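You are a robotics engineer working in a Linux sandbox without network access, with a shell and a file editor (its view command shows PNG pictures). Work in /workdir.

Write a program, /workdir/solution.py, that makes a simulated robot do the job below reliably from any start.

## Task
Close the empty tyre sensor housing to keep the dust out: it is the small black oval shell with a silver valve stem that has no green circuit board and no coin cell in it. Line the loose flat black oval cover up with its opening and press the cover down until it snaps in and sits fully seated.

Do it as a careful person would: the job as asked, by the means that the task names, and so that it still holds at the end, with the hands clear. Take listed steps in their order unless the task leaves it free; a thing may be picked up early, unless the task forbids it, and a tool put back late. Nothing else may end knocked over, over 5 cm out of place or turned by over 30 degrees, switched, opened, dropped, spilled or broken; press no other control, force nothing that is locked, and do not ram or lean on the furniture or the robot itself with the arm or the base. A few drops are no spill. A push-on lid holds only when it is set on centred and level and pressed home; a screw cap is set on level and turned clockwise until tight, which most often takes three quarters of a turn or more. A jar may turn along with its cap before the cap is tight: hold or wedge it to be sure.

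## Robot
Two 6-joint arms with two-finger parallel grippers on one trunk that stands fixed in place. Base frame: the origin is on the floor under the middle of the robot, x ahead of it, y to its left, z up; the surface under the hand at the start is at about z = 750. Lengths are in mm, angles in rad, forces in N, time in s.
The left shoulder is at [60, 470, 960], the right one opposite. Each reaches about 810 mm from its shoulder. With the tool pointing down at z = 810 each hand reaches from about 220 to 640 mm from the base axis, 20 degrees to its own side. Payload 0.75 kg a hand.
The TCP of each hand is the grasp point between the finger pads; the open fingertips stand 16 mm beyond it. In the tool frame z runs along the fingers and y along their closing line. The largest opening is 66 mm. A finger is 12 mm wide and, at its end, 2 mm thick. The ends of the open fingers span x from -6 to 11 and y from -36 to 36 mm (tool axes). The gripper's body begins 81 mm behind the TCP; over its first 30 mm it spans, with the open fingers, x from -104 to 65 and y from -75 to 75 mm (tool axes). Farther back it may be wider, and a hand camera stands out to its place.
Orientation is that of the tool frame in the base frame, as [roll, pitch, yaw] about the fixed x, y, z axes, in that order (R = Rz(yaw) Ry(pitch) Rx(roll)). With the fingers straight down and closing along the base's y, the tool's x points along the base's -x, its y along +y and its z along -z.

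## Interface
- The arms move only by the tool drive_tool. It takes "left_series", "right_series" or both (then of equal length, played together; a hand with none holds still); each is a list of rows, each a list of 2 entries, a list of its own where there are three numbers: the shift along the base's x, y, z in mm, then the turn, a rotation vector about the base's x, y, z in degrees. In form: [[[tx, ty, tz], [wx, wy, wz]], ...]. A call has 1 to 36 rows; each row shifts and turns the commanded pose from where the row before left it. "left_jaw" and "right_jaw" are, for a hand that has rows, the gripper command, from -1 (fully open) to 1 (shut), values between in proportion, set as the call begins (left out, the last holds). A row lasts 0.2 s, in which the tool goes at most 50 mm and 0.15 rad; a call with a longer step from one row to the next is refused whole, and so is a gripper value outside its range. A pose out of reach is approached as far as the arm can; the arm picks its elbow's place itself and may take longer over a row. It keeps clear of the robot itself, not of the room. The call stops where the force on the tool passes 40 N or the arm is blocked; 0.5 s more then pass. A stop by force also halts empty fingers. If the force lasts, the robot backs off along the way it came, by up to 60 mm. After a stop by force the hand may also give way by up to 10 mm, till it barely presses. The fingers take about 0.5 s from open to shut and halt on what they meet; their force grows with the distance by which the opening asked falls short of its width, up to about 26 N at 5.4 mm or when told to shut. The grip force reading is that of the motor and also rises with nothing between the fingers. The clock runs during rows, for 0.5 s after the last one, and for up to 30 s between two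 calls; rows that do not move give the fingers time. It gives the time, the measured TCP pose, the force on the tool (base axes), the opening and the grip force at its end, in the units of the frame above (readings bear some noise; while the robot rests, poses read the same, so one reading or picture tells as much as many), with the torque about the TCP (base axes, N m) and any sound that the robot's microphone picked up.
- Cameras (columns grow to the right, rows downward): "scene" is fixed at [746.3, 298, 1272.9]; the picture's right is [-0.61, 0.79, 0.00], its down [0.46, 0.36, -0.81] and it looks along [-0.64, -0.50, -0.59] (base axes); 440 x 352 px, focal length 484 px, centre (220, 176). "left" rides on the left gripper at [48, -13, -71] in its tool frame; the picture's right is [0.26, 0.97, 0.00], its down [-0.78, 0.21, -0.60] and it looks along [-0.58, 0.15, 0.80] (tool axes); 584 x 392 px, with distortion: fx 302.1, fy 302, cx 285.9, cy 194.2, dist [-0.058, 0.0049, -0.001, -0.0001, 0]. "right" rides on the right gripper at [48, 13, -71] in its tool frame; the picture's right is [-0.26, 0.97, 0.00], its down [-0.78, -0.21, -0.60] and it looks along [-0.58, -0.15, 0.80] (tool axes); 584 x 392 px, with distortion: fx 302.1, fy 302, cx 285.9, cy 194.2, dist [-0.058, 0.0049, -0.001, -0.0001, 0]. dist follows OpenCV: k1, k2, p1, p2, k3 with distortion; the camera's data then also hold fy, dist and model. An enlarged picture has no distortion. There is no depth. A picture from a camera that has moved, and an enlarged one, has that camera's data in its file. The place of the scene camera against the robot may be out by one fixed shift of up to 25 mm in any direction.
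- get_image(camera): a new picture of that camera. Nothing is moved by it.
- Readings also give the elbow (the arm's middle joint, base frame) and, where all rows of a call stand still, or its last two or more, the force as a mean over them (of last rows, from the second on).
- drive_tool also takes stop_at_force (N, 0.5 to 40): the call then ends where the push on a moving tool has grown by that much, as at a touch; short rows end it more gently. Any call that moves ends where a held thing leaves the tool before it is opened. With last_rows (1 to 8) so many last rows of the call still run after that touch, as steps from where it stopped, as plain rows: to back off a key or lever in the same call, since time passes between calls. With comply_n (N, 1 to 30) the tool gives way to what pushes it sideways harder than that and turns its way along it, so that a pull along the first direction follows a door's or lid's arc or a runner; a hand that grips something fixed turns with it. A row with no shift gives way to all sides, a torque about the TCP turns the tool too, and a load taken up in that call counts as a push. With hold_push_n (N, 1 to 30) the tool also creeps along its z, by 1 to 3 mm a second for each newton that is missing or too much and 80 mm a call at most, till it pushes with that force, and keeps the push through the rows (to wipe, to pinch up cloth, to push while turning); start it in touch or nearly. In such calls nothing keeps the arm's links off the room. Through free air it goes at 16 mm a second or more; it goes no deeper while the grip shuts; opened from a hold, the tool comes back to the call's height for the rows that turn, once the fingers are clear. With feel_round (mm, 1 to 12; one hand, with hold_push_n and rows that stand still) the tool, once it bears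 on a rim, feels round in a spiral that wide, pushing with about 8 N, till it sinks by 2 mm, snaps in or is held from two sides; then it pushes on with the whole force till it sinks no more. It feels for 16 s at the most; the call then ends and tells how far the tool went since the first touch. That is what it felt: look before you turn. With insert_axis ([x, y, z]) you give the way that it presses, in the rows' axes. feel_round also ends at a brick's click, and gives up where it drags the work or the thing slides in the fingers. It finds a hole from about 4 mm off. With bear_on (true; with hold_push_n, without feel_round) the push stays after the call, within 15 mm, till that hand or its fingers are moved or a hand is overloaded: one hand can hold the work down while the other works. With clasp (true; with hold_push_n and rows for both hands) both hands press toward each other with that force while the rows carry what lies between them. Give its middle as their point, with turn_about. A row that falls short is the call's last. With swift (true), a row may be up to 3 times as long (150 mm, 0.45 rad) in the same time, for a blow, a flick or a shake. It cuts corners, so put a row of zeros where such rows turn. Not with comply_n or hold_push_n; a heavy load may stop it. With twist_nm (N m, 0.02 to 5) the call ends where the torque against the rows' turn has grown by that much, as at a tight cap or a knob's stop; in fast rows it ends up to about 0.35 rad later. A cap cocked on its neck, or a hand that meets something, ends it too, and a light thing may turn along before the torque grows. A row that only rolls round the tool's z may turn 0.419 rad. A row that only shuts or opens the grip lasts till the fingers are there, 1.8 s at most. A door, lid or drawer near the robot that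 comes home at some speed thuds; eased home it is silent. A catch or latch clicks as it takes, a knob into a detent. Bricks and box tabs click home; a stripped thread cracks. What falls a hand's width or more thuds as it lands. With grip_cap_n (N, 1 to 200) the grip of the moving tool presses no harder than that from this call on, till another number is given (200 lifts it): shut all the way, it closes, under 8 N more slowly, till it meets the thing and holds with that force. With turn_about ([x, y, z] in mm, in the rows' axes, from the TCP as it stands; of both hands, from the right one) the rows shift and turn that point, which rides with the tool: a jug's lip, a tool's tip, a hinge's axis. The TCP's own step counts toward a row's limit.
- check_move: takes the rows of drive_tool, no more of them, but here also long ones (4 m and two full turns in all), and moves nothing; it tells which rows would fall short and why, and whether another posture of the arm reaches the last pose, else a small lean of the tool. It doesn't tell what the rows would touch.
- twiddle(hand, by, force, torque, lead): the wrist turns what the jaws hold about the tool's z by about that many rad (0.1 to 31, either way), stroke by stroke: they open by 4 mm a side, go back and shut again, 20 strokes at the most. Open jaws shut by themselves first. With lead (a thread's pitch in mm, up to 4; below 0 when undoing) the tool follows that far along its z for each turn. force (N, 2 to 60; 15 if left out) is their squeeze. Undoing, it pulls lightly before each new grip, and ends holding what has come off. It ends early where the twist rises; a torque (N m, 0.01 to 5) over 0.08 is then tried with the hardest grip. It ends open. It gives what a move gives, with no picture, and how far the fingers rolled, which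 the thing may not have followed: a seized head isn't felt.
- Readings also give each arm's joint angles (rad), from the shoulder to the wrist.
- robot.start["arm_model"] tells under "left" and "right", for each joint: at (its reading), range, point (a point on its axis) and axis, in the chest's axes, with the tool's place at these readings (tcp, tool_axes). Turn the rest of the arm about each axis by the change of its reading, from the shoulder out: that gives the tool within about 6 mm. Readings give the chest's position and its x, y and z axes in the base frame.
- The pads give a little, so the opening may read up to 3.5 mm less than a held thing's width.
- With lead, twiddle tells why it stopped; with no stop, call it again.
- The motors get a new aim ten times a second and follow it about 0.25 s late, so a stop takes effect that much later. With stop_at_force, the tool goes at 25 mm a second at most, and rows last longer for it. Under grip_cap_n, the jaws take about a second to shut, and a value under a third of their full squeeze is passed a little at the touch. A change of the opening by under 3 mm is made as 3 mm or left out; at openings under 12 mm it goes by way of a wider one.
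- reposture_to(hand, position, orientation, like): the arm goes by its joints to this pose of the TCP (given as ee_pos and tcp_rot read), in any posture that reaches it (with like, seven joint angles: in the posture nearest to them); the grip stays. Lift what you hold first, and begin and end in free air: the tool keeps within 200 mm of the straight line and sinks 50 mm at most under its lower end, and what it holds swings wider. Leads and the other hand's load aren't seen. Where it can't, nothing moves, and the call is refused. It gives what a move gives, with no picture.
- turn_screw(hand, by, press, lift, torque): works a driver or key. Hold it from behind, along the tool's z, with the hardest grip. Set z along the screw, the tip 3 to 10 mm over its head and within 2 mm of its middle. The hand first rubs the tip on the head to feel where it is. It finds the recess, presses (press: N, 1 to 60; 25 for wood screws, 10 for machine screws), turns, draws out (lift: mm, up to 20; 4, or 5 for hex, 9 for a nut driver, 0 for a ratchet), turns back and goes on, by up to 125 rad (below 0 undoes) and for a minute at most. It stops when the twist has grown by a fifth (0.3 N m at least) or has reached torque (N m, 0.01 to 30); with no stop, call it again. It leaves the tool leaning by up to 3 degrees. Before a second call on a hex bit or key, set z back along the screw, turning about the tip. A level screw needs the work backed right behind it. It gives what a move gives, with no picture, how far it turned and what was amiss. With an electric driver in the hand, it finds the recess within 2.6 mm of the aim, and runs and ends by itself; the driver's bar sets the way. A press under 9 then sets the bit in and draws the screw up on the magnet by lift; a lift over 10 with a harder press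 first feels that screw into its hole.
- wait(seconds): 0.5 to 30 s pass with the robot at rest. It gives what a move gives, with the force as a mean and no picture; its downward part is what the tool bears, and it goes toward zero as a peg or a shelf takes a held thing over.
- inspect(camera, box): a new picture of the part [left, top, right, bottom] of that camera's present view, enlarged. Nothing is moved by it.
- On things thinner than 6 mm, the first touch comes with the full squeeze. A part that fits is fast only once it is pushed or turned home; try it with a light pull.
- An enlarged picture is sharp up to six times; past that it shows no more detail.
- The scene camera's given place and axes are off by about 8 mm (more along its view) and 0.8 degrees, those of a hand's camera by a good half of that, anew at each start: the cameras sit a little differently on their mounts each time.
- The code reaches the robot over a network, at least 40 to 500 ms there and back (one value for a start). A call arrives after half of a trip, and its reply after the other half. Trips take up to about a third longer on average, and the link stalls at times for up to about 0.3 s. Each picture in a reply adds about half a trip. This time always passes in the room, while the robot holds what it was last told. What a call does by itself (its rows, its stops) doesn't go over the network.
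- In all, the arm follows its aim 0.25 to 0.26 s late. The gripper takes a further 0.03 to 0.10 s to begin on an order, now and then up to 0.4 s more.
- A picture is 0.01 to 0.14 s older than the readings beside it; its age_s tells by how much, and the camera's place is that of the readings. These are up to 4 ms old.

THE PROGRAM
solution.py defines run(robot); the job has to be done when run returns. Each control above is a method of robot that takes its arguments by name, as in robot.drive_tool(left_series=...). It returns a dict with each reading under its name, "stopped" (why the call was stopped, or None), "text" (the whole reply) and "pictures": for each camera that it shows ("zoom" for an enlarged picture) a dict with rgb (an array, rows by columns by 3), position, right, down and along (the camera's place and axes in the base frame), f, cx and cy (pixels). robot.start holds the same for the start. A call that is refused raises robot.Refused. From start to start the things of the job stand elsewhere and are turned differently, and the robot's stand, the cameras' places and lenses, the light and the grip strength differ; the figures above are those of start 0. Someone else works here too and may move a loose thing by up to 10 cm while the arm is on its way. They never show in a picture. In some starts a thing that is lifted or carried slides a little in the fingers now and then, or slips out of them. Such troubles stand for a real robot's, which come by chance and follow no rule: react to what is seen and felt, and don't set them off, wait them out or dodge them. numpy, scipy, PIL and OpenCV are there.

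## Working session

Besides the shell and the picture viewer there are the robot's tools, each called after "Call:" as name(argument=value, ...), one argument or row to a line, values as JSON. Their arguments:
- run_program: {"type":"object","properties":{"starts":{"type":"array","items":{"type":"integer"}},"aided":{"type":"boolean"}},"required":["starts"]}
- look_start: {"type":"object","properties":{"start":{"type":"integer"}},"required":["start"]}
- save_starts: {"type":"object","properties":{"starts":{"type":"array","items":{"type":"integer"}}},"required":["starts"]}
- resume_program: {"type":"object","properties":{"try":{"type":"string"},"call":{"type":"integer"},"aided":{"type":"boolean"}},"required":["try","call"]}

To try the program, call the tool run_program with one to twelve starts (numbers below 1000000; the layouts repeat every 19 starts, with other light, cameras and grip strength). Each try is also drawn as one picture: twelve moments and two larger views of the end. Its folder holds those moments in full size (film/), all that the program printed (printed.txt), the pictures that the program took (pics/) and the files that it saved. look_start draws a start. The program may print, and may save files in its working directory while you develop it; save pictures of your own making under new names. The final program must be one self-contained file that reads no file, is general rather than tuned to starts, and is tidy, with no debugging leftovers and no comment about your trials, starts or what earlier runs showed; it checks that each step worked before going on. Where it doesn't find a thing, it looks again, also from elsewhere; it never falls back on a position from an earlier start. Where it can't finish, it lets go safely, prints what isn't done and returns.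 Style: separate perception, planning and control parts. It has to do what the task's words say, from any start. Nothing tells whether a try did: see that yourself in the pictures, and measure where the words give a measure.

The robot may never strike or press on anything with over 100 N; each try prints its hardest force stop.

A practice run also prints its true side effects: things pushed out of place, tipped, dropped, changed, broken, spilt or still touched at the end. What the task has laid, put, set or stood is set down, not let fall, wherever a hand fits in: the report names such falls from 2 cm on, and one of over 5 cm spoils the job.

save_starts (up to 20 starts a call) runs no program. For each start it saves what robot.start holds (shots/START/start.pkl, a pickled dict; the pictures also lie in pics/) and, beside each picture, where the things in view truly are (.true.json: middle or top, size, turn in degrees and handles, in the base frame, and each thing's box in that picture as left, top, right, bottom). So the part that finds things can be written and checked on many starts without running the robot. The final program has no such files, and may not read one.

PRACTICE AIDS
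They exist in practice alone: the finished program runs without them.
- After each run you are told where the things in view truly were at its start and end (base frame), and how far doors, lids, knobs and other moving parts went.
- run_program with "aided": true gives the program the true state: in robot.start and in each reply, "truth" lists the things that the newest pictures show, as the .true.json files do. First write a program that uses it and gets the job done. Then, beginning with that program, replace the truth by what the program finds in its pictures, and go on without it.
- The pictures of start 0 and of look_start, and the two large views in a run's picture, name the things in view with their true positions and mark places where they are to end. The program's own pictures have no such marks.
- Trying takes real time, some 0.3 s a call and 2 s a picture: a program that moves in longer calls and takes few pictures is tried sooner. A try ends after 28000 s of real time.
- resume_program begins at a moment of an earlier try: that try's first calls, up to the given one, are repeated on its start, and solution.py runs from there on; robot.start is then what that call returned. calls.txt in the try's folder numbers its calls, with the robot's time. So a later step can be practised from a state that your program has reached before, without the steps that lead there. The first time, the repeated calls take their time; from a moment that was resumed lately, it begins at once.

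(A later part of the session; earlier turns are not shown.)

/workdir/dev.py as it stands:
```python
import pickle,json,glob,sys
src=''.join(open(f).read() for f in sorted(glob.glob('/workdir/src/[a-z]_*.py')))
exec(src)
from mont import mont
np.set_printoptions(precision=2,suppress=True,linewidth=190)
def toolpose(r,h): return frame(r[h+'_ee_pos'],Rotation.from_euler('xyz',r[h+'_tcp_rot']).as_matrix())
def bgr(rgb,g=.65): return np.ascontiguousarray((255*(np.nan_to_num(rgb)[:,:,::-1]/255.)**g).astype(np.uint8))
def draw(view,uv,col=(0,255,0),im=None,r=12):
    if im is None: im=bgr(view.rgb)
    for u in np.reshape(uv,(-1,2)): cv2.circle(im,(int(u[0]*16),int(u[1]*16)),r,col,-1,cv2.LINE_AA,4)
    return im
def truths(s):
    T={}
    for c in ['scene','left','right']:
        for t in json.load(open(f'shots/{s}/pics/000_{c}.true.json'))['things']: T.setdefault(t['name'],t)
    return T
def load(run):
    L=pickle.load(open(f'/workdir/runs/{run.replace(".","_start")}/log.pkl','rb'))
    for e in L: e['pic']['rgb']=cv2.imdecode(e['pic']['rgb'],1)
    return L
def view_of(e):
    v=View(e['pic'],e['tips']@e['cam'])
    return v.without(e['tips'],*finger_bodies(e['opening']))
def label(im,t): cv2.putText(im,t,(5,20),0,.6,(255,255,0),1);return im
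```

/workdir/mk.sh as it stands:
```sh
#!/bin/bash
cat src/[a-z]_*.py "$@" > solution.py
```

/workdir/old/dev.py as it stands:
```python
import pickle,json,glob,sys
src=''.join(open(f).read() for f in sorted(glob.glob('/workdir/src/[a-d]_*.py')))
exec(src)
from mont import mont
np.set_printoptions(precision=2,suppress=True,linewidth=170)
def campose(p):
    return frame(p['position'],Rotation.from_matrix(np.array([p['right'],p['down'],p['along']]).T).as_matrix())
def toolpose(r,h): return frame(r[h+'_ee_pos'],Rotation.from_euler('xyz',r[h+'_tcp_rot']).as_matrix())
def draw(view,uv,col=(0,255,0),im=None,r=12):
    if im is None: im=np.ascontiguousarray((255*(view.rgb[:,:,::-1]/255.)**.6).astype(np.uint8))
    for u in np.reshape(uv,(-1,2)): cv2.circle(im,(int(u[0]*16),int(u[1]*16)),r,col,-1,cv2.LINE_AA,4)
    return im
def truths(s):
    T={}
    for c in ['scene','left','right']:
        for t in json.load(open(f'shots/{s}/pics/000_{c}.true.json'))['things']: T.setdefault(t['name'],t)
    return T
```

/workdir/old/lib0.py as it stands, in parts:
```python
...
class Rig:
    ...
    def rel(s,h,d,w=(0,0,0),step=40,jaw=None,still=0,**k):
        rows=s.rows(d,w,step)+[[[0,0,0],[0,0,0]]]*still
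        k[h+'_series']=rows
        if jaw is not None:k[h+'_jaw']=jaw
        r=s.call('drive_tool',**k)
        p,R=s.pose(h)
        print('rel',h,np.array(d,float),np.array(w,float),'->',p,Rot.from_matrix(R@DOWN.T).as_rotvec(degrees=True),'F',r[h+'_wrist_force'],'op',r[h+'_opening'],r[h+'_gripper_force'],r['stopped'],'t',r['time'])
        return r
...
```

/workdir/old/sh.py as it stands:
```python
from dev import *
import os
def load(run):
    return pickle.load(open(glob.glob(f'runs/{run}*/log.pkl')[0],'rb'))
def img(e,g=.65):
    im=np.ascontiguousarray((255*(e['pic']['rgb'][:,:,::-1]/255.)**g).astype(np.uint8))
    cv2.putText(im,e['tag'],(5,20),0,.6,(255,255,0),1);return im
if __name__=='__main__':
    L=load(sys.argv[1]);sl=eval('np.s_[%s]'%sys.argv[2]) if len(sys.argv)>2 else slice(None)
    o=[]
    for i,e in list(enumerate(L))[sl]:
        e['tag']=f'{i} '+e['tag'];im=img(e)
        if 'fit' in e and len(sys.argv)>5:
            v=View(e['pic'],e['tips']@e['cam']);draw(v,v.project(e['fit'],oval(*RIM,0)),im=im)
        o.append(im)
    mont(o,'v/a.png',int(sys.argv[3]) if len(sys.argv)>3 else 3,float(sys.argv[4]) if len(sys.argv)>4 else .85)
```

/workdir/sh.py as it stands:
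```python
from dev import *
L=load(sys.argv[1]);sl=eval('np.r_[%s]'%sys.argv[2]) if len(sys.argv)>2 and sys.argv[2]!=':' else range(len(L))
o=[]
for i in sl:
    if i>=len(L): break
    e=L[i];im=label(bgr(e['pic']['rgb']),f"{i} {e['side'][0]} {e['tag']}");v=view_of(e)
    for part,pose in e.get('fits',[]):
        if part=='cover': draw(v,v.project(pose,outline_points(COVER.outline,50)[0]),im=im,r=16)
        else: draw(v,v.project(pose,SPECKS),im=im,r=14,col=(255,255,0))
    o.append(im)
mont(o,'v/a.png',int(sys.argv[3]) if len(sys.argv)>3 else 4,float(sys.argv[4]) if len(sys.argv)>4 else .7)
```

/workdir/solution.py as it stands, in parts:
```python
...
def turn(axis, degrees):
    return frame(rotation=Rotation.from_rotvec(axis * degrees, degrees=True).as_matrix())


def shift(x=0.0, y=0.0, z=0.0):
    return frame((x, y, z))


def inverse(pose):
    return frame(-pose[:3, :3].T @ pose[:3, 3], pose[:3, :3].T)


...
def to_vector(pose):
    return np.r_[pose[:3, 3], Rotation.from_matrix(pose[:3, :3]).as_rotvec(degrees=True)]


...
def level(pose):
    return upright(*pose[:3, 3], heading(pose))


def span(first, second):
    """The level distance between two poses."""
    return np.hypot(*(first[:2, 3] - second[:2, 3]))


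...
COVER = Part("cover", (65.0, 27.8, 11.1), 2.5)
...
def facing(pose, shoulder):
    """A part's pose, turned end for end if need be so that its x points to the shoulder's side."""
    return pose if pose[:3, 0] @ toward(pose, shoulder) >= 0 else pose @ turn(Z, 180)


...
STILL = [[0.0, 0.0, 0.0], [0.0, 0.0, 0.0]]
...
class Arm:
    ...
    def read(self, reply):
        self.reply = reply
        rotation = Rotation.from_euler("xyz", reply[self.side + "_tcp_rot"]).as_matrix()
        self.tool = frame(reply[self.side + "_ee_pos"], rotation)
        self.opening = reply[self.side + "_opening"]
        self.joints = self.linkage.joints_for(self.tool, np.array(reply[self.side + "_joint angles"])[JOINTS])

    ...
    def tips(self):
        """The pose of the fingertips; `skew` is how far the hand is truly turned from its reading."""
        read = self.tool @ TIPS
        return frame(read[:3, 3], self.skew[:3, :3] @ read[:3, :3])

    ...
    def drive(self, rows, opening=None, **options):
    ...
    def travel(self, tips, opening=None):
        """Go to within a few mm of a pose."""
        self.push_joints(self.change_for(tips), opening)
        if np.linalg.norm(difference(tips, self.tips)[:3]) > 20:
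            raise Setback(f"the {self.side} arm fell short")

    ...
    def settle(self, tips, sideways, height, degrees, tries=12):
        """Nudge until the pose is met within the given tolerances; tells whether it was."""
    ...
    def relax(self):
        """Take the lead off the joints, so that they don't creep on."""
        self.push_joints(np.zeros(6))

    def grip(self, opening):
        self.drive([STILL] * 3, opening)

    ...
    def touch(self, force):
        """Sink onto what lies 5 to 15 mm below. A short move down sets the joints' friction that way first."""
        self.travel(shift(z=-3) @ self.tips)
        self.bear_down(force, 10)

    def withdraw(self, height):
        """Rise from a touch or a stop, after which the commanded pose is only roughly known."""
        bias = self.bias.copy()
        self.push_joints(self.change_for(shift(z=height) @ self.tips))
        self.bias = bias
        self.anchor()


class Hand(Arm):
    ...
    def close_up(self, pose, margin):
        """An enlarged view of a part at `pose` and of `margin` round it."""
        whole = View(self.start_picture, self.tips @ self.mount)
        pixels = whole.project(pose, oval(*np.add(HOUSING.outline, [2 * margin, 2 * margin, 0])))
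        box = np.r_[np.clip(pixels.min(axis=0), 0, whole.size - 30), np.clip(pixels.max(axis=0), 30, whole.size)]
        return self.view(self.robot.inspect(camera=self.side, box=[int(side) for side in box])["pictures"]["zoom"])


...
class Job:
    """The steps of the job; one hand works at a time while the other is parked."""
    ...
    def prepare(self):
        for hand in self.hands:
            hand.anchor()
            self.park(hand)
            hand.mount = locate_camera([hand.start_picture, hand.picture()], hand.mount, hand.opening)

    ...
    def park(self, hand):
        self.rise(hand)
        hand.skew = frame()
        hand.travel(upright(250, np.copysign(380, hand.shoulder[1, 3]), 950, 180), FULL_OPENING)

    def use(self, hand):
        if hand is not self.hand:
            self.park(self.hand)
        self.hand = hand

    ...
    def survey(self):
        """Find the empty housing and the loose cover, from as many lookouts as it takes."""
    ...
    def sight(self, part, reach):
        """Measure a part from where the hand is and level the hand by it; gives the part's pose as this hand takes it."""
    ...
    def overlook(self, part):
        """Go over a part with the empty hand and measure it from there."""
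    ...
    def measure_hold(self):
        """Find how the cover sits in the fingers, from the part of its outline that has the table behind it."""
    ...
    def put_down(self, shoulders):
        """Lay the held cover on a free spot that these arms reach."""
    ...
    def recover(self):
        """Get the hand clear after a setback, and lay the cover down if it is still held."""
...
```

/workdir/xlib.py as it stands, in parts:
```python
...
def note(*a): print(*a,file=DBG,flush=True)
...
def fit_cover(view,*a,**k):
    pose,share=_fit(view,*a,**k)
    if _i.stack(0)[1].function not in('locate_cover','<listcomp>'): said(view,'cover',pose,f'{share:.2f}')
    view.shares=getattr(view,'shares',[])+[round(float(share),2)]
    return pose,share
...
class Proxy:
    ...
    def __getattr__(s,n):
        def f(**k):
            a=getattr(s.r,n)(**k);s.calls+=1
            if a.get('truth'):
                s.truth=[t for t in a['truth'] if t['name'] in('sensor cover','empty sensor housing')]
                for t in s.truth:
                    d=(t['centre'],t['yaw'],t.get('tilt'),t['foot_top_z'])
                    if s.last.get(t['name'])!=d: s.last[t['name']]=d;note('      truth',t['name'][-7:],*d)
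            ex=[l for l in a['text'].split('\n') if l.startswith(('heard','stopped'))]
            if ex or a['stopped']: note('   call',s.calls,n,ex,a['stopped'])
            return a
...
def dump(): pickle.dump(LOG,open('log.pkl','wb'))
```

```bash
cd /workdir; python3 sh.py 026.10 7,8,20,21,24,44,48,50,51,52,53,54 4 .6; cut -c1-190 runs/026_start3/dbg.txt | sed -n 90,170p | grep -v "travel\|scan<"
```

```text
    bear_down 3 moved [ 0.02 -0.54 -6.39 -0.13 -0.03  0.17] z 751.08 [2.4, 3.0, 8.84]
[32] c89 r pick_up cove 1.0 rel [-20.88   0.3    1.65  -0.1   -0.8  179.58] abs [334.9  21.1 752.7] 80.1 [-0.4  0.1]
      truth r cover [332.0, 27.0, 753.0] -91.0 5 [750.0, 755.0]
    grip 0 -> 26.9 [-0.94  0.6   0.1 ]
      truth r cover [334.0, 29.0, 776.0] -91.0 5 [772.0, 780.0]
      truth r cover [334.0, 30.0, 776.0] -91.0 5 [771.0, 781.0]
    withdraw 28 [ 1.08  3.33 24.59  0.13  0.16  0.24]
[33] c93 r measure_hold<take< cove 0.95 rel [-20.71   0.34   2.32  -3.75  -4.34  -1.52] abs [334.9  24.9 778.1] -100.4 [-4.4 -4.3]
      truth r cover [333.0, -92.0, 786.0] -90.0 6 [781.0, 791.0]
      truth r cover [398.0, -124.0, 792.0] 155.0 1 [790.0, 794.0]
[34] c96 r line_up hous 57/64 rel [  3.01 -19.09 -29.09  -7.69   6.78 176.  ] abs [ 384.8 -102.5  759.3] -37.6 [1.1 0.4]
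      truth r cover [414.0, -116.0, 788.0] 152.0 0 [786.0, 789.0]
[35] c98 r line_up hous 62/64 rel [ 13.53  -3.5  -24.83  -6.95   5.67 178.34] abs [ 383.8 -100.1  759.9] -37.5 [-0.2  0.3]
[36] c99 r measure_hold<line_ cove 1.00 rel [-21.03   0.55   1.76  -3.14  -4.53  -1.59] abs [ 408.9 -121.   789.2] 142.3 [ 0.5 -0.1]
      truth r cover [388.0, -96.0, 781.0] 153.0 2 [778.0, 784.0]
      truth r cover [389.0, -94.0, 778.0] 153.0 2 [776.0, 781.0]
      truth r cover [391.0, -94.0, 778.0] 153.0 2 [776.0, 780.0]
      truth r cover [388.0, -95.0, 775.0] 153.0 2 [772.0, 778.0]
      truth r cover [388.0, -94.0, 776.0] 153.0 2 [773.0, 778.0]
      truth r cover [389.0, -94.0, 776.0] 153.0 2 [773.0, 778.0]
    settle True [ 0.24 -0.43 -0.36  0.04 -0.11  0.15]
[37] c107 r follow<line_up hous 2/13 rel [-20.56   3.49 -16.27  -6.93   5.06 178.22] abs [ 382.1 -103.6  759.8] -37.6 [ 0. -0.]
SETBACK the housing is not where it was
      truth r cover [388.0, -96.0, 785.0] 153.0 2 [782.0, 788.0]
    withdraw 14 [-0.9  -1.14  9.41 -0.51  0.37 -0.05]
      truth r cover [388.0, -30.0, 788.0] 152.0 2 [785.0, 791.0]
      truth r cover [371.0, 3.0, 783.0] -80.0 2 [780.0, 786.0]
[44] c118 r measure_hold<put_d cove 0.88 rel [-20.17  -0.19   2.5   -1.38  -7.67  -1.04] abs [373.   -2.2 786.2] -90.0 [ 1.6 -3.7]
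      truth r cover [372.0, 7.0, 767.0] -80.0 2 [764.0, 770.0]
      truth r cover [372.0, 6.0, 765.0] -80.0 2 [762.0, 767.0]
      truth r cover [372.0, 7.0, 755.0] -79.0 2 [752.0, 758.0]
    bear_down 3 moved [ 0.45  0.82 -9.7   0.04 -0.09  0.39] z 753.64 [-5.49, -7.87, 7.78]
      truth r cover [372.0, 8.0, 751.0] -79.0 0 [750.0, 753.0]
    grip 40 -> 39.7 [1.58 0.24 0.29]
    withdraw 38 [ 1.23  3.9  36.49  0.34 -0.1   0.11]
[53] c139 r overlook<pick_up cove 1.0 rel [ -48.84   -7.19 -105.68    6.5     3.49  173.9 ] abs [369.5  12.6 750.6] 92.1 [ 2.9 -4.4]
[54] c141 r pick_up cove 0.96 rel [-21.47  -0.43 -37.57  -2.13  -2.92 179.02] abs [373.8   2.9 753.2] 91.5 [-1.6  1.9]
[55] c143 r pick_up cove 0.97 rel [-19.3    0.63 -19.48  -3.18   0.16 179.42] abs [373.3   2.3 754.6] 90.9 [0.  2.1]
    settle True [ 0.18 -0.49  0.02 -0.45 -0.13 -0.19]
[56] c146 r pick_up cove 0.97 rel [-20.35   0.53  -8.05  -2.05   0.44 179.81] abs [373.6   3.1 754.1] 90.9 [0.4 0.9]
    bear_down 3 moved [-0.09 -0.22 -7.2  -0.06  0.    0.05] z 751.86 [-3.88, -6.33, 8.03]
[57] c149 r pick_up cove 0.98 rel [-21.05   1.28   1.9   -2.03   0.52 179.73] abs [374.2   3.  754.1] 90.9 [0.1 0.4]
      truth r cover [368.0, 10.0, 764.0] -80.0 89 [750.0, 778.0]
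    grip 0 -> 1.9 [-2.85  0.35 -0.78]
SETBACK the fingers missed the cover
      truth r cover [369.0, 12.0, 797.0] -81.0 89 [783.0, 811.0]
      truth r cover [369.0, 12.0, 798.0] -82.0 89 [784.0, 812.0]
    withdraw 37 [ 0.44  2.43 34.22 -0.25 -0.09 -0.93]
      truth r cover [370.0, 12.0, 867.0] -83.0 90 [853.0, 881.0]
      truth r cover [346.0, 9.0, 751.0] -83.0 0 [750.0, 753.0]
```

View /workdir/v/a.png

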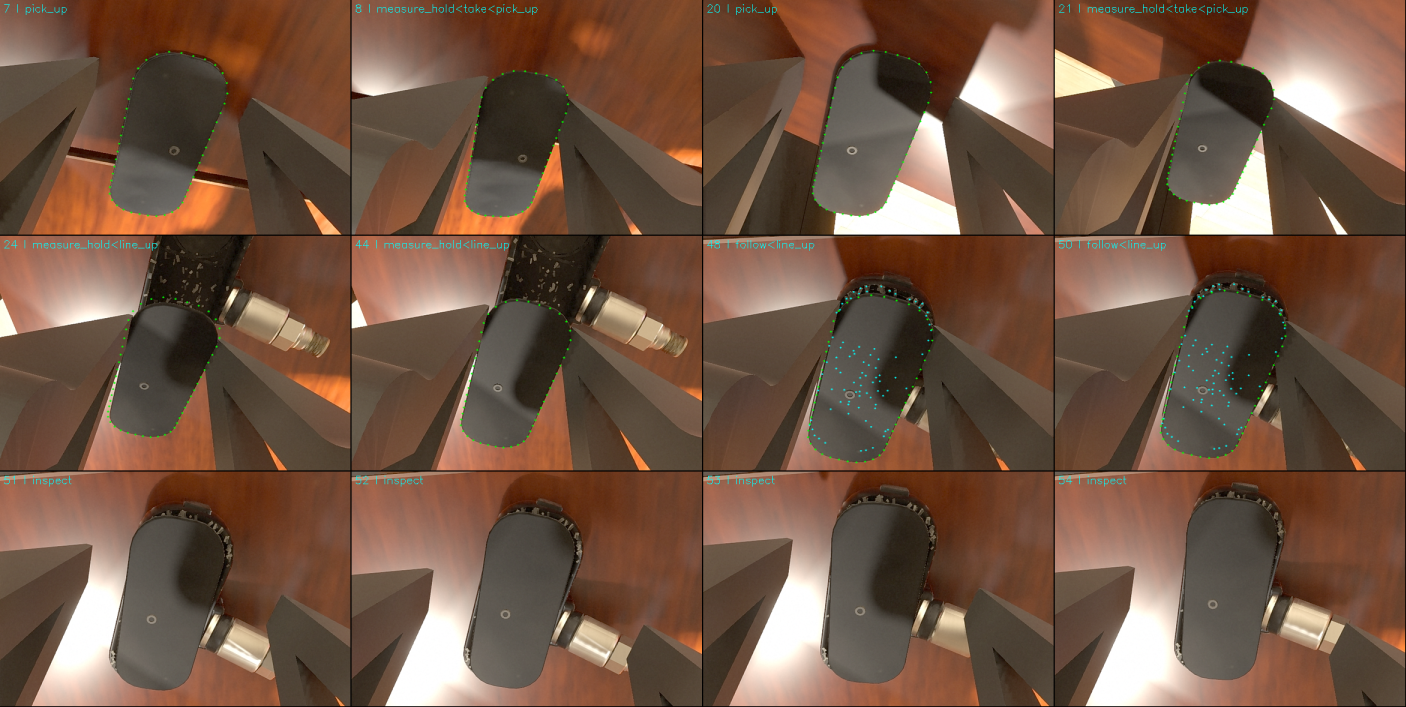

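```bash
cd /workdir; cat > x2.py <<'EOF'
RES=open('res.txt','w')
def res(*a): print(*a,file=RES,flush=True);note('RESULT',*a)
def cycle(j,cap,pre,unload,off,place):
    hand=j.hand
    cover=j.overlook(COVER)
    for height,reach in((30,15),):
        hand.travel(cover@shift(place,0,height),pre);cover=j.sight(COVER,reach)
    for _ in range(3):
        hand.settle(cover@shift(place,off,7),.7,1.5,.7);cover=j.sight(COVER,4)
        if span(hand.tips,cover@shift(place,off))<1.5: break
    hand.touch(3)
    if unload: hand.drive([[[0,0,unload/2],[0,0,0]]]*2+[STILL]);hand.command=hand.tool
    cover=j.sight(COVER,4);before=to_vector(inverse(hand.tips)@cover);t0=hand.tips
    hand.drive([STILL]*8,0,grip_cap_n=cap)
    tr=lambda:[(t['centre'][2],t.get('tilt')) for t in hand.robot.truth if t['name']=='sensor cover']
    out=[hand.side[0],cap,pre,unload,place,'before',before[1:3].round(1),'op',hand.opening,hand.reply[hand.side+'_gripper_force'],'mv',to_vector(inverse(t0)@hand.tips)[1:3].round(1),tr()]
    if hand.opening<24:
        hand.grip(46);hand.withdraw(40);res(*out,'FLIP');return
    hand.held=shift((inverse(hand.tips)@cover)[0,3],0,3)
    hand.withdraw(28);j.measure_hold();h=lambda:to_vector(inverse(facing(hand.held,shift(100))@shift())if 0 else facing(hand.held,shift(100))).round(1)
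    out+=['held',h()]
    t=hand.tips
    hand.travel(t@shift(40,30)@turn(Z,30));hand.travel(t);j.measure_hold();out+=[h()]
    res(*out)
    j.put_down([h.shoulder for h in j.hands])
def run(robot):
  robot=Proxy(robot)
  try:
    j=Job(robot);j.prepare();j.survey();j.use(j.hands[0])
    cycle(j,8,36,0,0,17)
    k=0
    for hand in j.hands[::-1]:
      j.use(hand)
      for cfg in [(8,46,0),(8,34,0),(200,34,0),(8,34,5),(14,34,5)]:
        k+=1
        try: cycle(j,*cfg,(-1)**k*0.8,17)
        except Setback as e: res(cfg,repr(e));j.recover()
    j.park(j.hand)
  except Exception as e: print(traceback.format_exc())
  finally: dump()
EOF
./mk.sh xlib.py x2.py; python3 -c "import ast;ast.parse(open('solution.py').read())"
```

```text
(no output)
```

Call:
run_program(
  starts=[3,22],
  aided=true,
)

```text
start 3: the program ran to its end; ended at 439 s after 357 calls; force stops 0; side effects: none; picture: runs/027_start3/film.png
truly, at the start (base frame, mm): empty sensor housing middle [376.0, -116.0, 763.0], turned 152.0 degrees; sensor cover middle [400.0, 100.0, 751.0], turned -90.0 degrees; spares box lid middle [620.0, 176.0, 898.0], turned to -0.0 degrees (shut 0.0, open 150.0); valve nut middle [367.0, -126.0, 764.0], turned to 0.0 degrees (shut 0.0, open 720.0); spares box middle [622.0, 184.0, 825.0], turned -21.0 degrees; thread spool middle [664.0, 168.0, 774.0], turned -90.0 degrees; nail brush middle [490.0, 430.0, 767.0], turned -115.0 degrees; old coin cell middle [600.0, -156.0, 753.0], turned -77.0 degrees; zip bag flap middle [626.0, -56.0, 752.0], turned to -0.0 degrees (shut 0.0, open 120.0); sensor board middle [606.0, -181.0, 753.0], turned -77.0 degrees; zip bag middle [637.0, -70.0, 753.0], turned -90.0 degrees; old coin cell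 middle [696.0, -13.0, 755.0], turned -83.0 degrees; new coin cell middle [649.0, -85.0, 753.0], turned 28.0 degrees; open tyre sensor middle [716.0, -24.0, 763.0], turned -83.0 degrees; sensor board middle [699.0, -38.0, 755.0], turned -83.0 degrees; zip bag flap middle [666.0, -157.0, 752.0], turned to -0.0 degrees (shut 0.0, open 120.0)
truly, at the end (base frame, mm): empty sensor housing middle [305.0, -185.0, 763.0], turned 164.0 degrees; valve nut middle [299.0, -196.0, 764.0], turned to 0.0 degrees (shut 0.0, open 720.0); nail brush middle [490.0, 430.0, 767.0], turned -115.0 degrees; bare sensor board middle [522.0, -547.0, 753.0], turned -95.0 degrees; sponge middle [565.0, 570.0, 766.0]; spares box lid middle [620.0, 176.0, 898.0], turned to -0.0 degrees (shut 0.0, open 150.0); sensor cover middle [374.0, 12.0, 751.0], turned -88.0 degrees; spares box middle [622.0, 184.0, 825.0], turned -21.0 degrees; cell tester middle [600.0, -585.0, 764.0], turned -90.0 degrees
truly, parts that move: spares box lid turns from 0 (shut) to 150 (open) degrees: -0 at the start, -0 to -0 on the way, -0 at the end; valve nut turns from 0 (shut) to 720 (open) degrees: 0 at the start, 0 to 0 on the way, 0 at the end; zip bag flap turns from 0 (shut) to 120 (open) degrees: -0 at the start, -0 to -0 on the way, -0 at the end; zip bag flap turns from 0 (shut) to 120 (open) degrees: -0 at the start, -0 to -0 on the way, -0 at the end; lamp switch slides from 0 (shut) to 12 (open) mm: 12 at the start, 12 to 12 on the way, 12 at the end; tester button slides from 0 (shut) to 2 (open) mm: -0 at the start, -0 to -0 on the way, -0 at the end; zip bag flap turns from 0 (shut) to 120 (open) degrees: -0 at the start, -0 to -0 on the way, -0 at the end; valve nut turns from 0 (shut) to 720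 (open) degrees: 0 at the start, 0 to 0 on the way, 0 at the end

start 22: the program ran to its end; ended at 445 s after 347 calls; force stops 0; side effects: none; picture: runs/027_start22/film.png
truly, at the start (base frame, mm): empty sensor housing middle [376.0, -116.0, 763.0], turned 152.0 degrees; sensor cover middle [400.0, 100.0, 751.0], turned -90.0 degrees; spares box lid middle [620.0, 176.0, 898.0], turned to -0.0 degrees (shut 0.0, open 150.0); valve nut middle [367.0, -126.0, 764.0], turned to 0.0 degrees (shut 0.0, open 720.0); spares box middle [622.0, 184.0, 825.0], turned -21.0 degrees; thread spool middle [664.0, 168.0, 774.0], turned -90.0 degrees; nail brush middle [490.0, 430.0, 767.0], turned -115.0 degrees; zip bag flap middle [626.0, -56.0, 752.0], turned to -0.0 degrees (shut 0.0, open 120.0); zip bag middle [637.0, -70.0, 753.0], turned -90.0 degrees; old coin cell middle [600.0, -156.0, 753.0], turned -77.0 degrees; old coin cell middle [696.0, -13.0, 755.0], turned -83.0 degrees; new coin cell middle [649.0, -85.0, 753.0], turned 28.0 degrees; sensor board middle [606.0, -181.0, 753.0], turned -77.0 degrees; open tyre sensor middle [716.0, -24.0, 763.0], turned -83.0 degrees; sensor board middle [699.0, -38.0, 755.0], turned -83.0 degrees; valve nut middle [730.0, -28.0, 765.0], turned to 0.0 degrees (shut 0.0, open 720.0)
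truly, at the end (base frame, mm): empty sensor housing middle [376.0, -116.0, 763.0], turned 152.0 degrees; lamp switch middle [283.0, 586.0, 786.0], slid to 12.0 (shut 0.0, open 12.0); nail brush middle [490.0, 430.0, 767.0], turned -115.0 degrees; valve nut middle [367.0, -126.0, 764.0], turned to 0.0 degrees (shut 0.0, open 720.0); bare sensor board middle [522.0, -547.0, 753.0], turned -95.0 degrees; sensor cover middle [335.0, 41.0, 751.0], turned -87.0 degrees; sponge middle [565.0, 570.0, 766.0]; spares box lid middle [620.0, 176.0, 898.0], turned to -0.0 degrees (shut 0.0, open 150.0); marker pen middle [490.0, 680.0, 759.0], turned -15.0 degrees; spares box middle [622.0, 184.0, 825.0], turned -21.0 degrees
truly, parts that move: spares box lid turns from 0 (shut) to 150 (open) degrees: -0 at the start, -0 to -0 on the way, -0 at the end; valve nut turns from 0 (shut) to 720 (open) degrees: 0 at the start, 0 to 0 on the way, 0 at the end; zip bag flap turns from 0 (shut) to 120 (open) degrees: -0 at the start, -0 to -0 on the way, -0 at the end; valve nut turns from 0 (shut) to 720 (open) degrees: 0 at the start, 0 to 0 on the way, 0 at the end; valve nut turns from 0 (shut) to 720 (open) degrees: 0 at the start, 0 to 0 on the way, 0 at the end; zip bag flap turns from 0 (shut) to 120 (open) degrees: -0 at the start, -0 to -0 on the way, -0 at the end; zip bag flap turns from 0 (shut) to 120 (open) degrees: -0 at the start, -0 to -0 on the way, -0 at the end; lamp switch slides from 0 (shut) to 12 (open) mm: 12 at the start, 12 to 12 on the way, 12 at the end
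```

```bash
cd /workdir; cat runs/027_start3/res.txt runs/027_start22/res.txt; cat runs/027_*/printed.txt
```

```text
l 8 36 0 17 before [0.1 2. ] op 27.5 9.3 mv [ 1.1 -0.3] [(752.0, 0)] held [-17.5  -0.4   1.6  -0.5   0.9  -0. ] [-17.7  -0.4   0.1  -0.5  -2.4  -0.1]
r 8 46 0 17 before [0.8 2.1] op 27.5 8.5 mv [-2.8 -0.1] [(752.0, 0)] held [-17.3   0.3   1.9   1.   -0.3  -0.7] [-17.2   0.3  -0.1   1.   -5.   -0.5]
(8, 34, 0) Setback('the right arm stopped in row 1 (right hand): the held thing left the tool; the commanded pose is now the measured one')
r 200 34 0 17 before [1.5 2.7] op 26.6 33.2 mv [-0.3  0. ] [(754.0, 7)] held [-18.2   0.4   3.2  -5.7  -0.2  -0.7] [-18.1   0.5   3.4  -6.7  -0.2  -0.9]
r 8 34 5 17 before [-1.1  1.7] op 27.5 10.0 mv [-1.4 -0. ] [(752.0, 2)] held [-17.7   0.3   1.4  -1.7  -0.1  -0.5] [-17.8   0.3   1.1  -1.7  -0.1  -0.5]
r 14 34 5 17 before [2.2 2.3] op 27.5 12.9 mv [-1.  0.] [(752.0, 1)] held [-18.7   1.    2.1  -0.8   0.7  -3.3] [-19.    1.1   1.6  -0.8   0.9  -3.3]
l 8 46 0 17 before [1.2 1.7] op 27.5 7.5 mv [ 2.6 -0.3] [(752.0, 0)] held [-16.1  -0.3   1.4   0.1   0.5  -0.5] [-16.1  -0.4   1.2   0.    0.7  -0.6]
l 8 34 0 17 before [-0.5  1.8] op 27.5 7.2 mv [0.5 0. ] [(752.0, 0)] held [-18.7  -0.5   1.3  -0.2   0.7  -0. ] [-18.7  -0.5   1.4   0.1   0.7  -0. ]
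l 200 34 0 17 before [-1.4  1.7] op 26.9 32.8 mv [-0. -0.] [(752.0, 1)] held [-18.   -0.6   2.1  -0.4  -0.1   0.5] [-18.1  -0.6   1.8  -0.6  -0.    0.4]
l 8 34 5 17 before [1.3 1.7] op 27.5 8.4 mv [ 1.4 -0.2] [(752.0, 0)] held [-16.5  -0.5   1.4  -0.2   0.6  -0. ] [-16.5  -0.4   0.2   0.   -2.8  -0.2]
l 14 34 5 17 before [-0.3  1.7] op 27.2 12.7 mv [-0.3 -0.1] [(752.0, 2)] held [-17.9  -0.3   1.9  -2.3   1.3  -0.8] [-18.   -0.3   1.9  -2.4   1.4  -0.8]
l 8 36 0 17 before [1.2 2.3] op 27.4 8.0 mv [-0.1  0.4] [(752.0, 1)] held [-17.6   0.    2.3   1.    0.9  -1. ] [-17.8  -0.    2.    0.9   1.1  -1. ]
r 8 46 0 17 before [-0.6  2.6] op 28.1 7.5 mv [ 3.2 -0.3] [(752.0, 1)] held [-15.3  -0.6   2.2   1.9   0.2   3.8] [-15.2  -0.7   2.4   2.4  -0.1   4. ]
r 8 34 0 17 before [0.2 3. ] op 27.7 7.2 mv [-2.3  0. ] [(752.0, 4)] held [-17.4   0.9   3.3  -2.1   0.8  -2. ] [-17.6   0.9   2.9  -2.9   0.9  -2.1]
r 200 34 0 17 before [1.1 2.7] op 27.1 21.1 mv [-0.5 -0. ] [(753.0, 1)] held [-17.9   0.3   3.8   0.5   0.2  -0.1] [-18.1   0.4   3.4   1.3   0.7   0.2]
r 8 34 5 17 before [0.9 2.2] op 27.4 7.5 mv [-1.   0.1] [(752.0, 4)] held [-18.6   0.7   2.5  -3.7   0.6  -1.1] [-18.5   0.7   2.5  -3.8   0.6  -1. ]
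r 14 34 5 17 before [2.1 2.7] op 27.4 11.6 mv [-1.1 -0. ] [(753.0, 1)] held [-17.3  -0.4   3.2   0.6  -0.6   2.8] [-17.3  -0.5   3.1   0.9  -0.6   2.8]
l 8 46 0 17 before [-0.6  1.3] op 27.4 8.1 mv [-1.9 -0.2] [(752.0, 0)] held [-18.2  -0.1   1.   -1.5   0.1  -1.1] [-18.3  -0.    1.1  -2.   -0.1  -1.3]
l 8 34 0 17 before [1.  1.5] op 27.4 8.3 mv [-0.8 -0.1] [(752.0, 1)] held [-20.6   0.2   0.9  -1.   -1.5  -1.9] [-20.8   0.1   0.6  -1.1  -1.4  -1.9]
l 200 34 0 17 before [0.2 2.3] op 27.1 21.1 mv [-0.4  0. ] [(753.0, 1)] held [-18.1  -0.7   2.3  -0.   -1.3   1.1] [-18.3  -0.8   2.   -0.2  -1.2   1. ]
l 8 34 5 17 before [1.  2.2] op 27.4 7.5 mv [-0.1  0.1] [(752.0, 3)] held [-19.    0.3   1.6  -4.2  -0.3  -2.4] [-19.3   0.2   1.2  -4.3  -0.1  -2.3]
l 14 34 5 17 before [-1.3  1.3] op 27.4 12.4 mv [0.4 0.2] [(752.0, 0)] held [-19.7  -0.4   1.5  -0.7  -1.    0.1] [-19.9  -0.4   1.1  -0.7  -0.8   0.1]
```

```bash
cd /workdir; cat > x2.py <<'EOF'
RES=open('res.txt','w')
def res(*a): print(*a,file=RES,flush=True);note('RESULT',*a)
def cycle(j,first,cap,gap,soft,place=16):
    hand=j.hand
    if first:
        cover=j.overlook(COVER)
        hand.travel(cover@shift(place,0,30),38);cover=j.sight(COVER,15)
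    else: cover=facing(j.poses[COVER],hand.shoulder)
    for _ in range(3):
        hand.settle(cover@shift(place,0,7),.7,1.5,.7);cover=j.sight(COVER,4)
        if span(hand.tips,cover@shift(place,0))<1.5: break
    hand.touch(3)
    cover=j.sight(COVER,4);before=to_vector(inverse(hand.tips)@cover);t0=hand.tips;floor=hand.tips[2,3]
    hand.drive([STILL]*6,0,grip_cap_n=7)
    tr=lambda:[(t['centre'][2],t.get('tilt')) for t in hand.robot.truth if t['name']=='sensor cover']
    out=[hand.side[0],cap,gap,soft,'before',before[1:3].round(1),'op',hand.opening,tr()]
    if hand.opening<24:
        hand.grip(46);hand.withdraw(40);res(*out,'FLIP');return
    hand.drive([STILL]*4,0,grip_cap_n=cap)
    out+=[hand.opening,hand.reply[hand.side+'_gripper_force']]
    hand.held=shift((inverse(hand.tips)@cover)[0,3],0,2)
    hand.withdraw(20);j.measure_hold();h=lambda:to_vector(hand.held).round(1)
    out+=['held',h()]
    t=hand.tips
    hand.travel(t@shift(40,30)@turn(Z,30));hand.travel(t)
    goal=cover@inverse(hand.held);goal[2,3]=floor+gap
    hand.travel(shift(z=6)@goal);hand.settle(goal,.6,.5,.5);hand.relax()
    j.measure_hold();out+=[h(),'gap',round(hand.tips[2,3]-floor,1)]
    was=level(hand.tips@hand.held);t0=hand.tips
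    if soft: hand.drive([STILL]*3,0,grip_cap_n=soft)
    hand.drive([STILL]*5,38);hand.held=None
    guess=shift(z=floor+2.2-was[2,3])@was
    pose,share=fit_cover(hand.close_up(guess,12),guess,[2,2,.5,.3,.3,2],(3,1.5,.7,.5))
    d=to_vector(inverse(was)@pose);j.poses[COVER]=level(pose)
    res(*out,'\n      LAND',d[[0,1,5]],'fell',round(d[2],1),'hand',to_vector(inverse(t0)@hand.tips)[:3],round(share,2))
    hand.travel(shift(z=8)@hand.tips)
def run(robot):
  robot=Proxy(robot)
  try:
    j=Job(robot);j.prepare();j.survey();j.use(j.hands[0])
    j.pick_up=lambda:None
    hand=j.hand;cover=j.overlook(COVER)
    first=True
    for cfg in [(200,2,0),(200,4,0),(200,2,6),(200,4,6),(15,2,0),(15,4,0)]*2:
        try: cycle(j,first,*cfg);first=False
        except Setback as e:
            res(cfg,repr(e));hand.withdraw(30);hand.held=None;hand.grip(50);first=True
    j.park(j.hand)
  except Exception as e: print(traceback.format_exc())
  finally: dump()
EOF
./mk.sh xlib.py x2.py; python3 -c "import ast;ast.parse(open('solution.py').read())"
```

```text
(no output)
```

Call:
run_program(
  starts=[3,10,2],
  aided=true,
)

```text
start 3: the program ran to its end; ended at 389 s after 330 calls; force stops 0; side effects: none; picture: runs/028_start3/film.png
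truly, at the start (base frame, mm): empty sensor housing middle [376.0, -116.0, 763.0], turned 152.0 degrees; sensor cover middle [400.0, 100.0, 751.0], turned -90.0 degrees; spares box lid middle [620.0, 176.0, 898.0], turned to -0.0 degrees (shut 0.0, open 150.0); valve nut middle [367.0, -126.0, 764.0], turned to 0.0 degrees (shut 0.0, open 720.0); spares box middle [622.0, 184.0, 825.0], turned -21.0 degrees; thread spool middle [664.0, 168.0, 774.0], turned -90.0 degrees; nail brush middle [490.0, 430.0, 767.0], turned -115.0 degrees; old coin cell middle [600.0, -156.0, 753.0], turned -77.0 degrees; zip bag flap middle [626.0, -56.0, 752.0], turned to -0.0 degrees (shut 0.0, open 120.0); sensor board middle [606.0, -181.0, 753.0], turned -77.0 degrees; zip bag middle [637.0, -70.0, 753.0], turned -90.0 degrees; old coin cell middle [696.0, -13.0, 755.0], turned -83.0 degrees; new coin cell middle [649.0, -85.0, 753.0], turned 28.0 degrees; open tyre sensor middle [716.0, -24.0, 763.0], turned -83.0 degrees; sensor board middle [699.0, -38.0, 755.0], turned -83.0 degrees; zip bag flap middle [666.0, -157.0, 752.0], turned to -0.0 degrees (shut 0.0, open 120.0)
truly, at the end (base frame, mm): empty sensor housing middle [376.0, -116.0, 763.0], turned 152.0 degrees; sensor cover middle [399.0, 136.0, 751.0], turned -91.0 degrees; spares box middle [622.0, 184.0, 825.0], turned -21.0 degrees; spares box lid middle [620.0, 176.0, 898.0], turned to -0.0 degrees (shut 0.0, open 150.0); valve nut middle [367.0, -126.0, 764.0], turned to 0.0 degrees (shut 0.0, open 720.0); zip bag flap middle [626.0, -56.0, 752.0], turned to -0.0 degrees (shut 0.0, open 120.0); zip bag middle [637.0, -70.0, 753.0], turned -90.0 degrees; new coin cell middle [649.0, -85.0, 753.0], turned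 28.0 degrees; old coin cell middle [696.0, -13.0, 755.0], turned -83.0 degrees; nail brush middle [490.0, 430.0, 767.0], turned -115.0 degrees; sensor board middle [699.0, -38.0, 755.0], turned -83.0 degrees; open tyre sensor middle [716.0, -24.0, 763.0], turned -83.0 degrees; valve nut middle [730.0, -28.0, 765.0], turned to 0.0 degrees (shut 0.0, open 720.0); bare sensor board middle [522.0, -547.0, 753.0], turned -95.0 degrees; sensor board middle [738.0, -48.0, 753.0], turned -175.0 degrees; zip bag middle [699.0, -123.0, 755.0], turned -90.0 degrees
truly, parts that move: spares box lid turns from 0 (shut) to 150 (open) degrees: -0 at the start, -0 to -0 on the way, -0 at the end; valve nut turns from 0 (shut) to 720 (open) degrees: 0 at the start, 0 to 0 on the way, 0 at the end; zip bag flap turns from 0 (shut) to 120 (open) degrees: -0 at the start, -0 to -0 on the way, -0 at the end; zip bag flap turns from 0 (shut) to 120 (open) degrees: -0 at the start, -0 to -0 on the way, -0 at the end; lamp switch slides from 0 (shut) to 12 (open) mm: 12 at the start, 12 to 12 on the way, 12 at the end; tester button slides from 0 (shut) to 2 (open) mm: -0 at the start, -0 to -0 on the way, -0 at the end; zip bag flap turns from 0 (shut) to 120 (open) degrees: -0 at the start, -0 to -0 on the way, -0 at the end; valve nut turns from 0 (shut) to 720 (open) degrees: 0 at the start, 0 to 0 on the way, 0 at the end
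Traceback (most recent call last):
  File "solution.py", line 1089, in run
    try: cycle(j,first,*cfg);first=False
         ~~~~~^^^^^^^^^^^^^^
  File "solution.py", line 1066, in cycle
    hand.withdraw(20);j.measure_hold();h=lambda:to_vector(hand.held).round(1)
                      ~~~~~~~~~~~~~~^^
  File "solution.py", line 839, in measure_hold
    raise Setback("the cover sits badly in the fingers")
<run_path>.Setback: the cover sits badly in the fingers

During handling of the above exception, another exception occurred:

Traceback (most recent call last):
  File "solution.py", line 1091, in run
    res(cfg,repr(e));hand.withdraw(30);hand.held=None;hand.grip(50);first=True
                     ~~~~~~~~~~~~~^^^^
  File "solution.py", line 1020, in w
    r=f(self,*a,**k);note('   ',name,*after(self,t0,r,a,k));return r
  File "solution.py", line 686, in withdraw
    self.push_joints(self.change_for(shift(z=height) @ self.tips))
    ~~~~~~~~~~~~~~~~^^^^^^^^^^^^^^^^^^^^^^^^^^^^^^^^^^^^^^^^^^^^^^
  File "solution.py", line 627, in push_joints
    self.glide([self.linkage.forward(joints + lead)[0] for joints in way], opening)
    ~~~~~~~~~~^^^^^^^^^^^^^^^^^^^^^^^^^^^^^^^^^^^^^^^^^^^^^^^^^^^^^^^^^^^^^^^^^^^^^
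  File "solution.py", line 618, in glide
    self.drive(rows[first:first + 36], opening)
    ~~~~~~~~~~^^^^^^^^^^^^^^^^^^^^^^^^^^^^^^^^^
  File "solution.py", line 606, in drive
    raise Setback(f"the {self.side} arm {self.reply['stopped']}")
<run_path>.Setback: the left arm stopped in row 3 (left hand): the held thing left the tool; the commanded pose is now the measured one

start 10: the program ran to its end; ended at 424 s after 335 calls; force stops 0; side effects: none; picture: runs/028_start10/film.png
truly, at the start (base frame, mm): empty sensor housing middle [334.0, 29.0, 763.0], turned -104.0 degrees; valve nut middle [345.0, 23.0, 764.0], turned to 0.0 degrees (shut 0.0, open 720.0); sensor cover middle [400.0, 100.0, 751.0], turned -90.0 degrees; spares box lid middle [620.0, 176.0, 898.0], turned to -0.0 degrees (shut 0.0, open 150.0); nail brush middle [490.0, 430.0, 767.0], turned -115.0 degrees; spares box middle [622.0, 184.0, 825.0], turned -21.0 degrees; thread spool middle [629.0, 203.0, 774.0], turned -90.0 degrees; old coin cell middle [600.0, -156.0, 753.0], turned -77.0 degrees; zip bag flap middle [626.0, -56.0, 752.0], turned to -0.0 degrees (shut 0.0, open 120.0); sensor board middle [606.0, -181.0, 753.0], turned -77.0 degrees; zip bag middle [637.0, -70.0, 753.0], turned -90.0 degrees; new coin cell middle [649.0, -85.0, 753.0], turned 28.0 degrees; sponge middle [565.0, 570.0, 766.0]; zip bag flap middle [666.0, -157.0, 752.0], turned to -0.0 degrees (shut 0.0, open 120.0); old coin cell middle [696.0, -13.0, 755.0], turned -83.0 degrees; new coin cell middle [684.0, -137.0, 755.0], turned -66.0 degrees
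truly, at the end (base frame, mm): empty sensor housing middle [334.0, 29.0, 763.0], turned -104.0 degrees; nail brush middle [490.0, 430.0, 767.0], turned -115.0 degrees; sensor cover middle [400.0, 107.0, 751.0], turned -88.0 degrees; bare sensor board middle [522.0, -547.0, 753.0], turned -95.0 degrees; sponge middle [565.0, 570.0, 766.0]; tester button middle [550.0, -593.0, 774.0], slid to -0.0 (shut 0.0, open 2.0); spares box lid middle [620.0, 176.0, 898.0], turned to -0.0 degrees (shut 0.0, open 150.0); valve nut middle [345.0, 23.0, 764.0], turned to 0.0 degrees (shut 0.0, open 720.0); new coin cell middle [511.0, -652.0, 753.0], turned -50.0 degrees; marker pen middle [490.0, 680.0, 759.0], turned -15.0 degrees; spares box middle [622.0, 184.0, 825.0], turned -21.0 degrees
truly, parts that move: valve nut turns from 0 (shut) to 720 (open) degrees: 0 at the start, 0 to 0 on the way, 0 at the end; spares box lid turns from 0 (shut) to 150 (open) degrees: -0 at the start, -0 to -0 on the way, -0 at the end; zip bag flap turns from 0 (shut) to 120 (open) degrees: -0 at the start, -0 to -0 on the way, -0 at the end; zip bag flap turns from 0 (shut) to 120 (open) degrees: -0 at the start, -0 to -0 on the way, -0 at the end; lamp switch slides from 0 (shut) to 12 (open) mm: 12 at the start, 12 to 12 on the way, 12 at the end; tester button slides from 0 (shut) to 2 (open) mm: -0 at the start, -0 to -0 on the way, -0 at the end; valve nut turns from 0 (shut) to 720 (open) degrees: 0 at the start, 0 to 0 on the way, 0 at the end; zip bag flap turns from 0 (shut) to 120 (open) degrees: -0 at the start, -0 to -0 on the way, -0 at the end

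start 2: the program ran to its end; ended at 466 s after 337 calls; force stops 0; side effects: none; picture: runs/028_start2/film.png
truly, at the start (base frame, mm): empty sensor housing middle [418.0, -16.0, 763.0], turned -87.0 degrees; spares box lid middle [620.0, 176.0, 898.0], turned to -0.0 degrees (shut 0.0, open 150.0); sensor cover middle [400.0, 100.0, 751.0], turned -90.0 degrees; nail brush middle [490.0, 430.0, 767.0], turned -115.0 degrees; spares box middle [622.0, 184.0, 825.0], turned -21.0 degrees; valve nut middle [431.0, -19.0, 764.0], turned to 0.0 degrees (shut 0.0, open 720.0); old coin cell middle [600.0, -156.0, 753.0], turned -77.0 degrees; sensor board middle [606.0, -181.0, 753.0], turned -77.0 degrees; sponge middle [565.0, 570.0, 766.0]; zip bag flap middle [626.0, -56.0, 752.0], turned to -0.0 degrees (shut 0.0, open 120.0); zip bag middle [637.0, -70.0, 753.0], turned -90.0 degrees; new coin cell middle [649.0, -85.0, 753.0], turned 28.0 degrees; zip bag flap middle [666.0, -157.0, 752.0], turned to -0.0 degrees (shut 0.0, open 120.0); new coin cell middle [684.0, -137.0, 755.0], turned -66.0 degrees; zip bag middle [675.0, -171.0, 753.0], turned -90.0 degrees; old coin cell middle [696.0, -13.0, 755.0], turned -83.0 degrees
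truly, at the end (base frame, mm): empty sensor housing middle [418.0, -16.0, 763.0], turned -87.0 degrees; nail brush middle [490.0, 430.0, 767.0], turned -115.0 degrees; sensor cover middle [403.0, 103.0, 751.0], turned -90.0 degrees; bare sensor board middle [522.0, -547.0, 753.0], turned -95.0 degrees; sponge middle [565.0, 570.0, 766.0]; tester button middle [550.0, -593.0, 774.0], slid to -0.0 (shut 0.0, open 2.0); spares box lid middle [620.0, 176.0, 898.0], turned to -0.0 degrees (shut 0.0, open 150.0); new coin cell middle [511.0, -652.0, 753.0], turned -50.0 degrees; spares box middle [622.0, 184.0, 825.0], turned -21.0 degrees; valve nut middle [431.0, -19.0, 764.0], turned to 0.0 degrees (shut 0.0, open 720.0)
truly, parts that move: spares box lid turns from 0 (shut) to 150 (open) degrees: -0 at the start, -0 to -0 on the way, -0 at the end; valve nut turns from 0 (shut) to 720 (open) degrees: 0 at the start, 0 to 0 on the way, 0 at the end; zip bag flap turns from 0 (shut) to 120 (open) degrees: -0 at the start, -0 to -0 on the way, -0 at the end; zip bag flap turns from 0 (shut) to 120 (open) degrees: -0 at the start, -0 to -0 on the way, -0 at the end; lamp switch slides from 0 (shut) to 12 (open) mm: 12 at the start, 12 to 12 on the way, 12 at the end; tester button slides from 0 (shut) to 2 (open) mm: -0 at the start, -0 to -0 on the way, -0 at the end; zip bag flap turns from 0 (shut) to 120 (open) degrees: -0 at the start, -0 to -0 on the way, -0 at the end; valve nut turns from 0 (shut) to 720 (open) degrees: 0 at the start, 0 to 0 on the way, 0 at the end
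```

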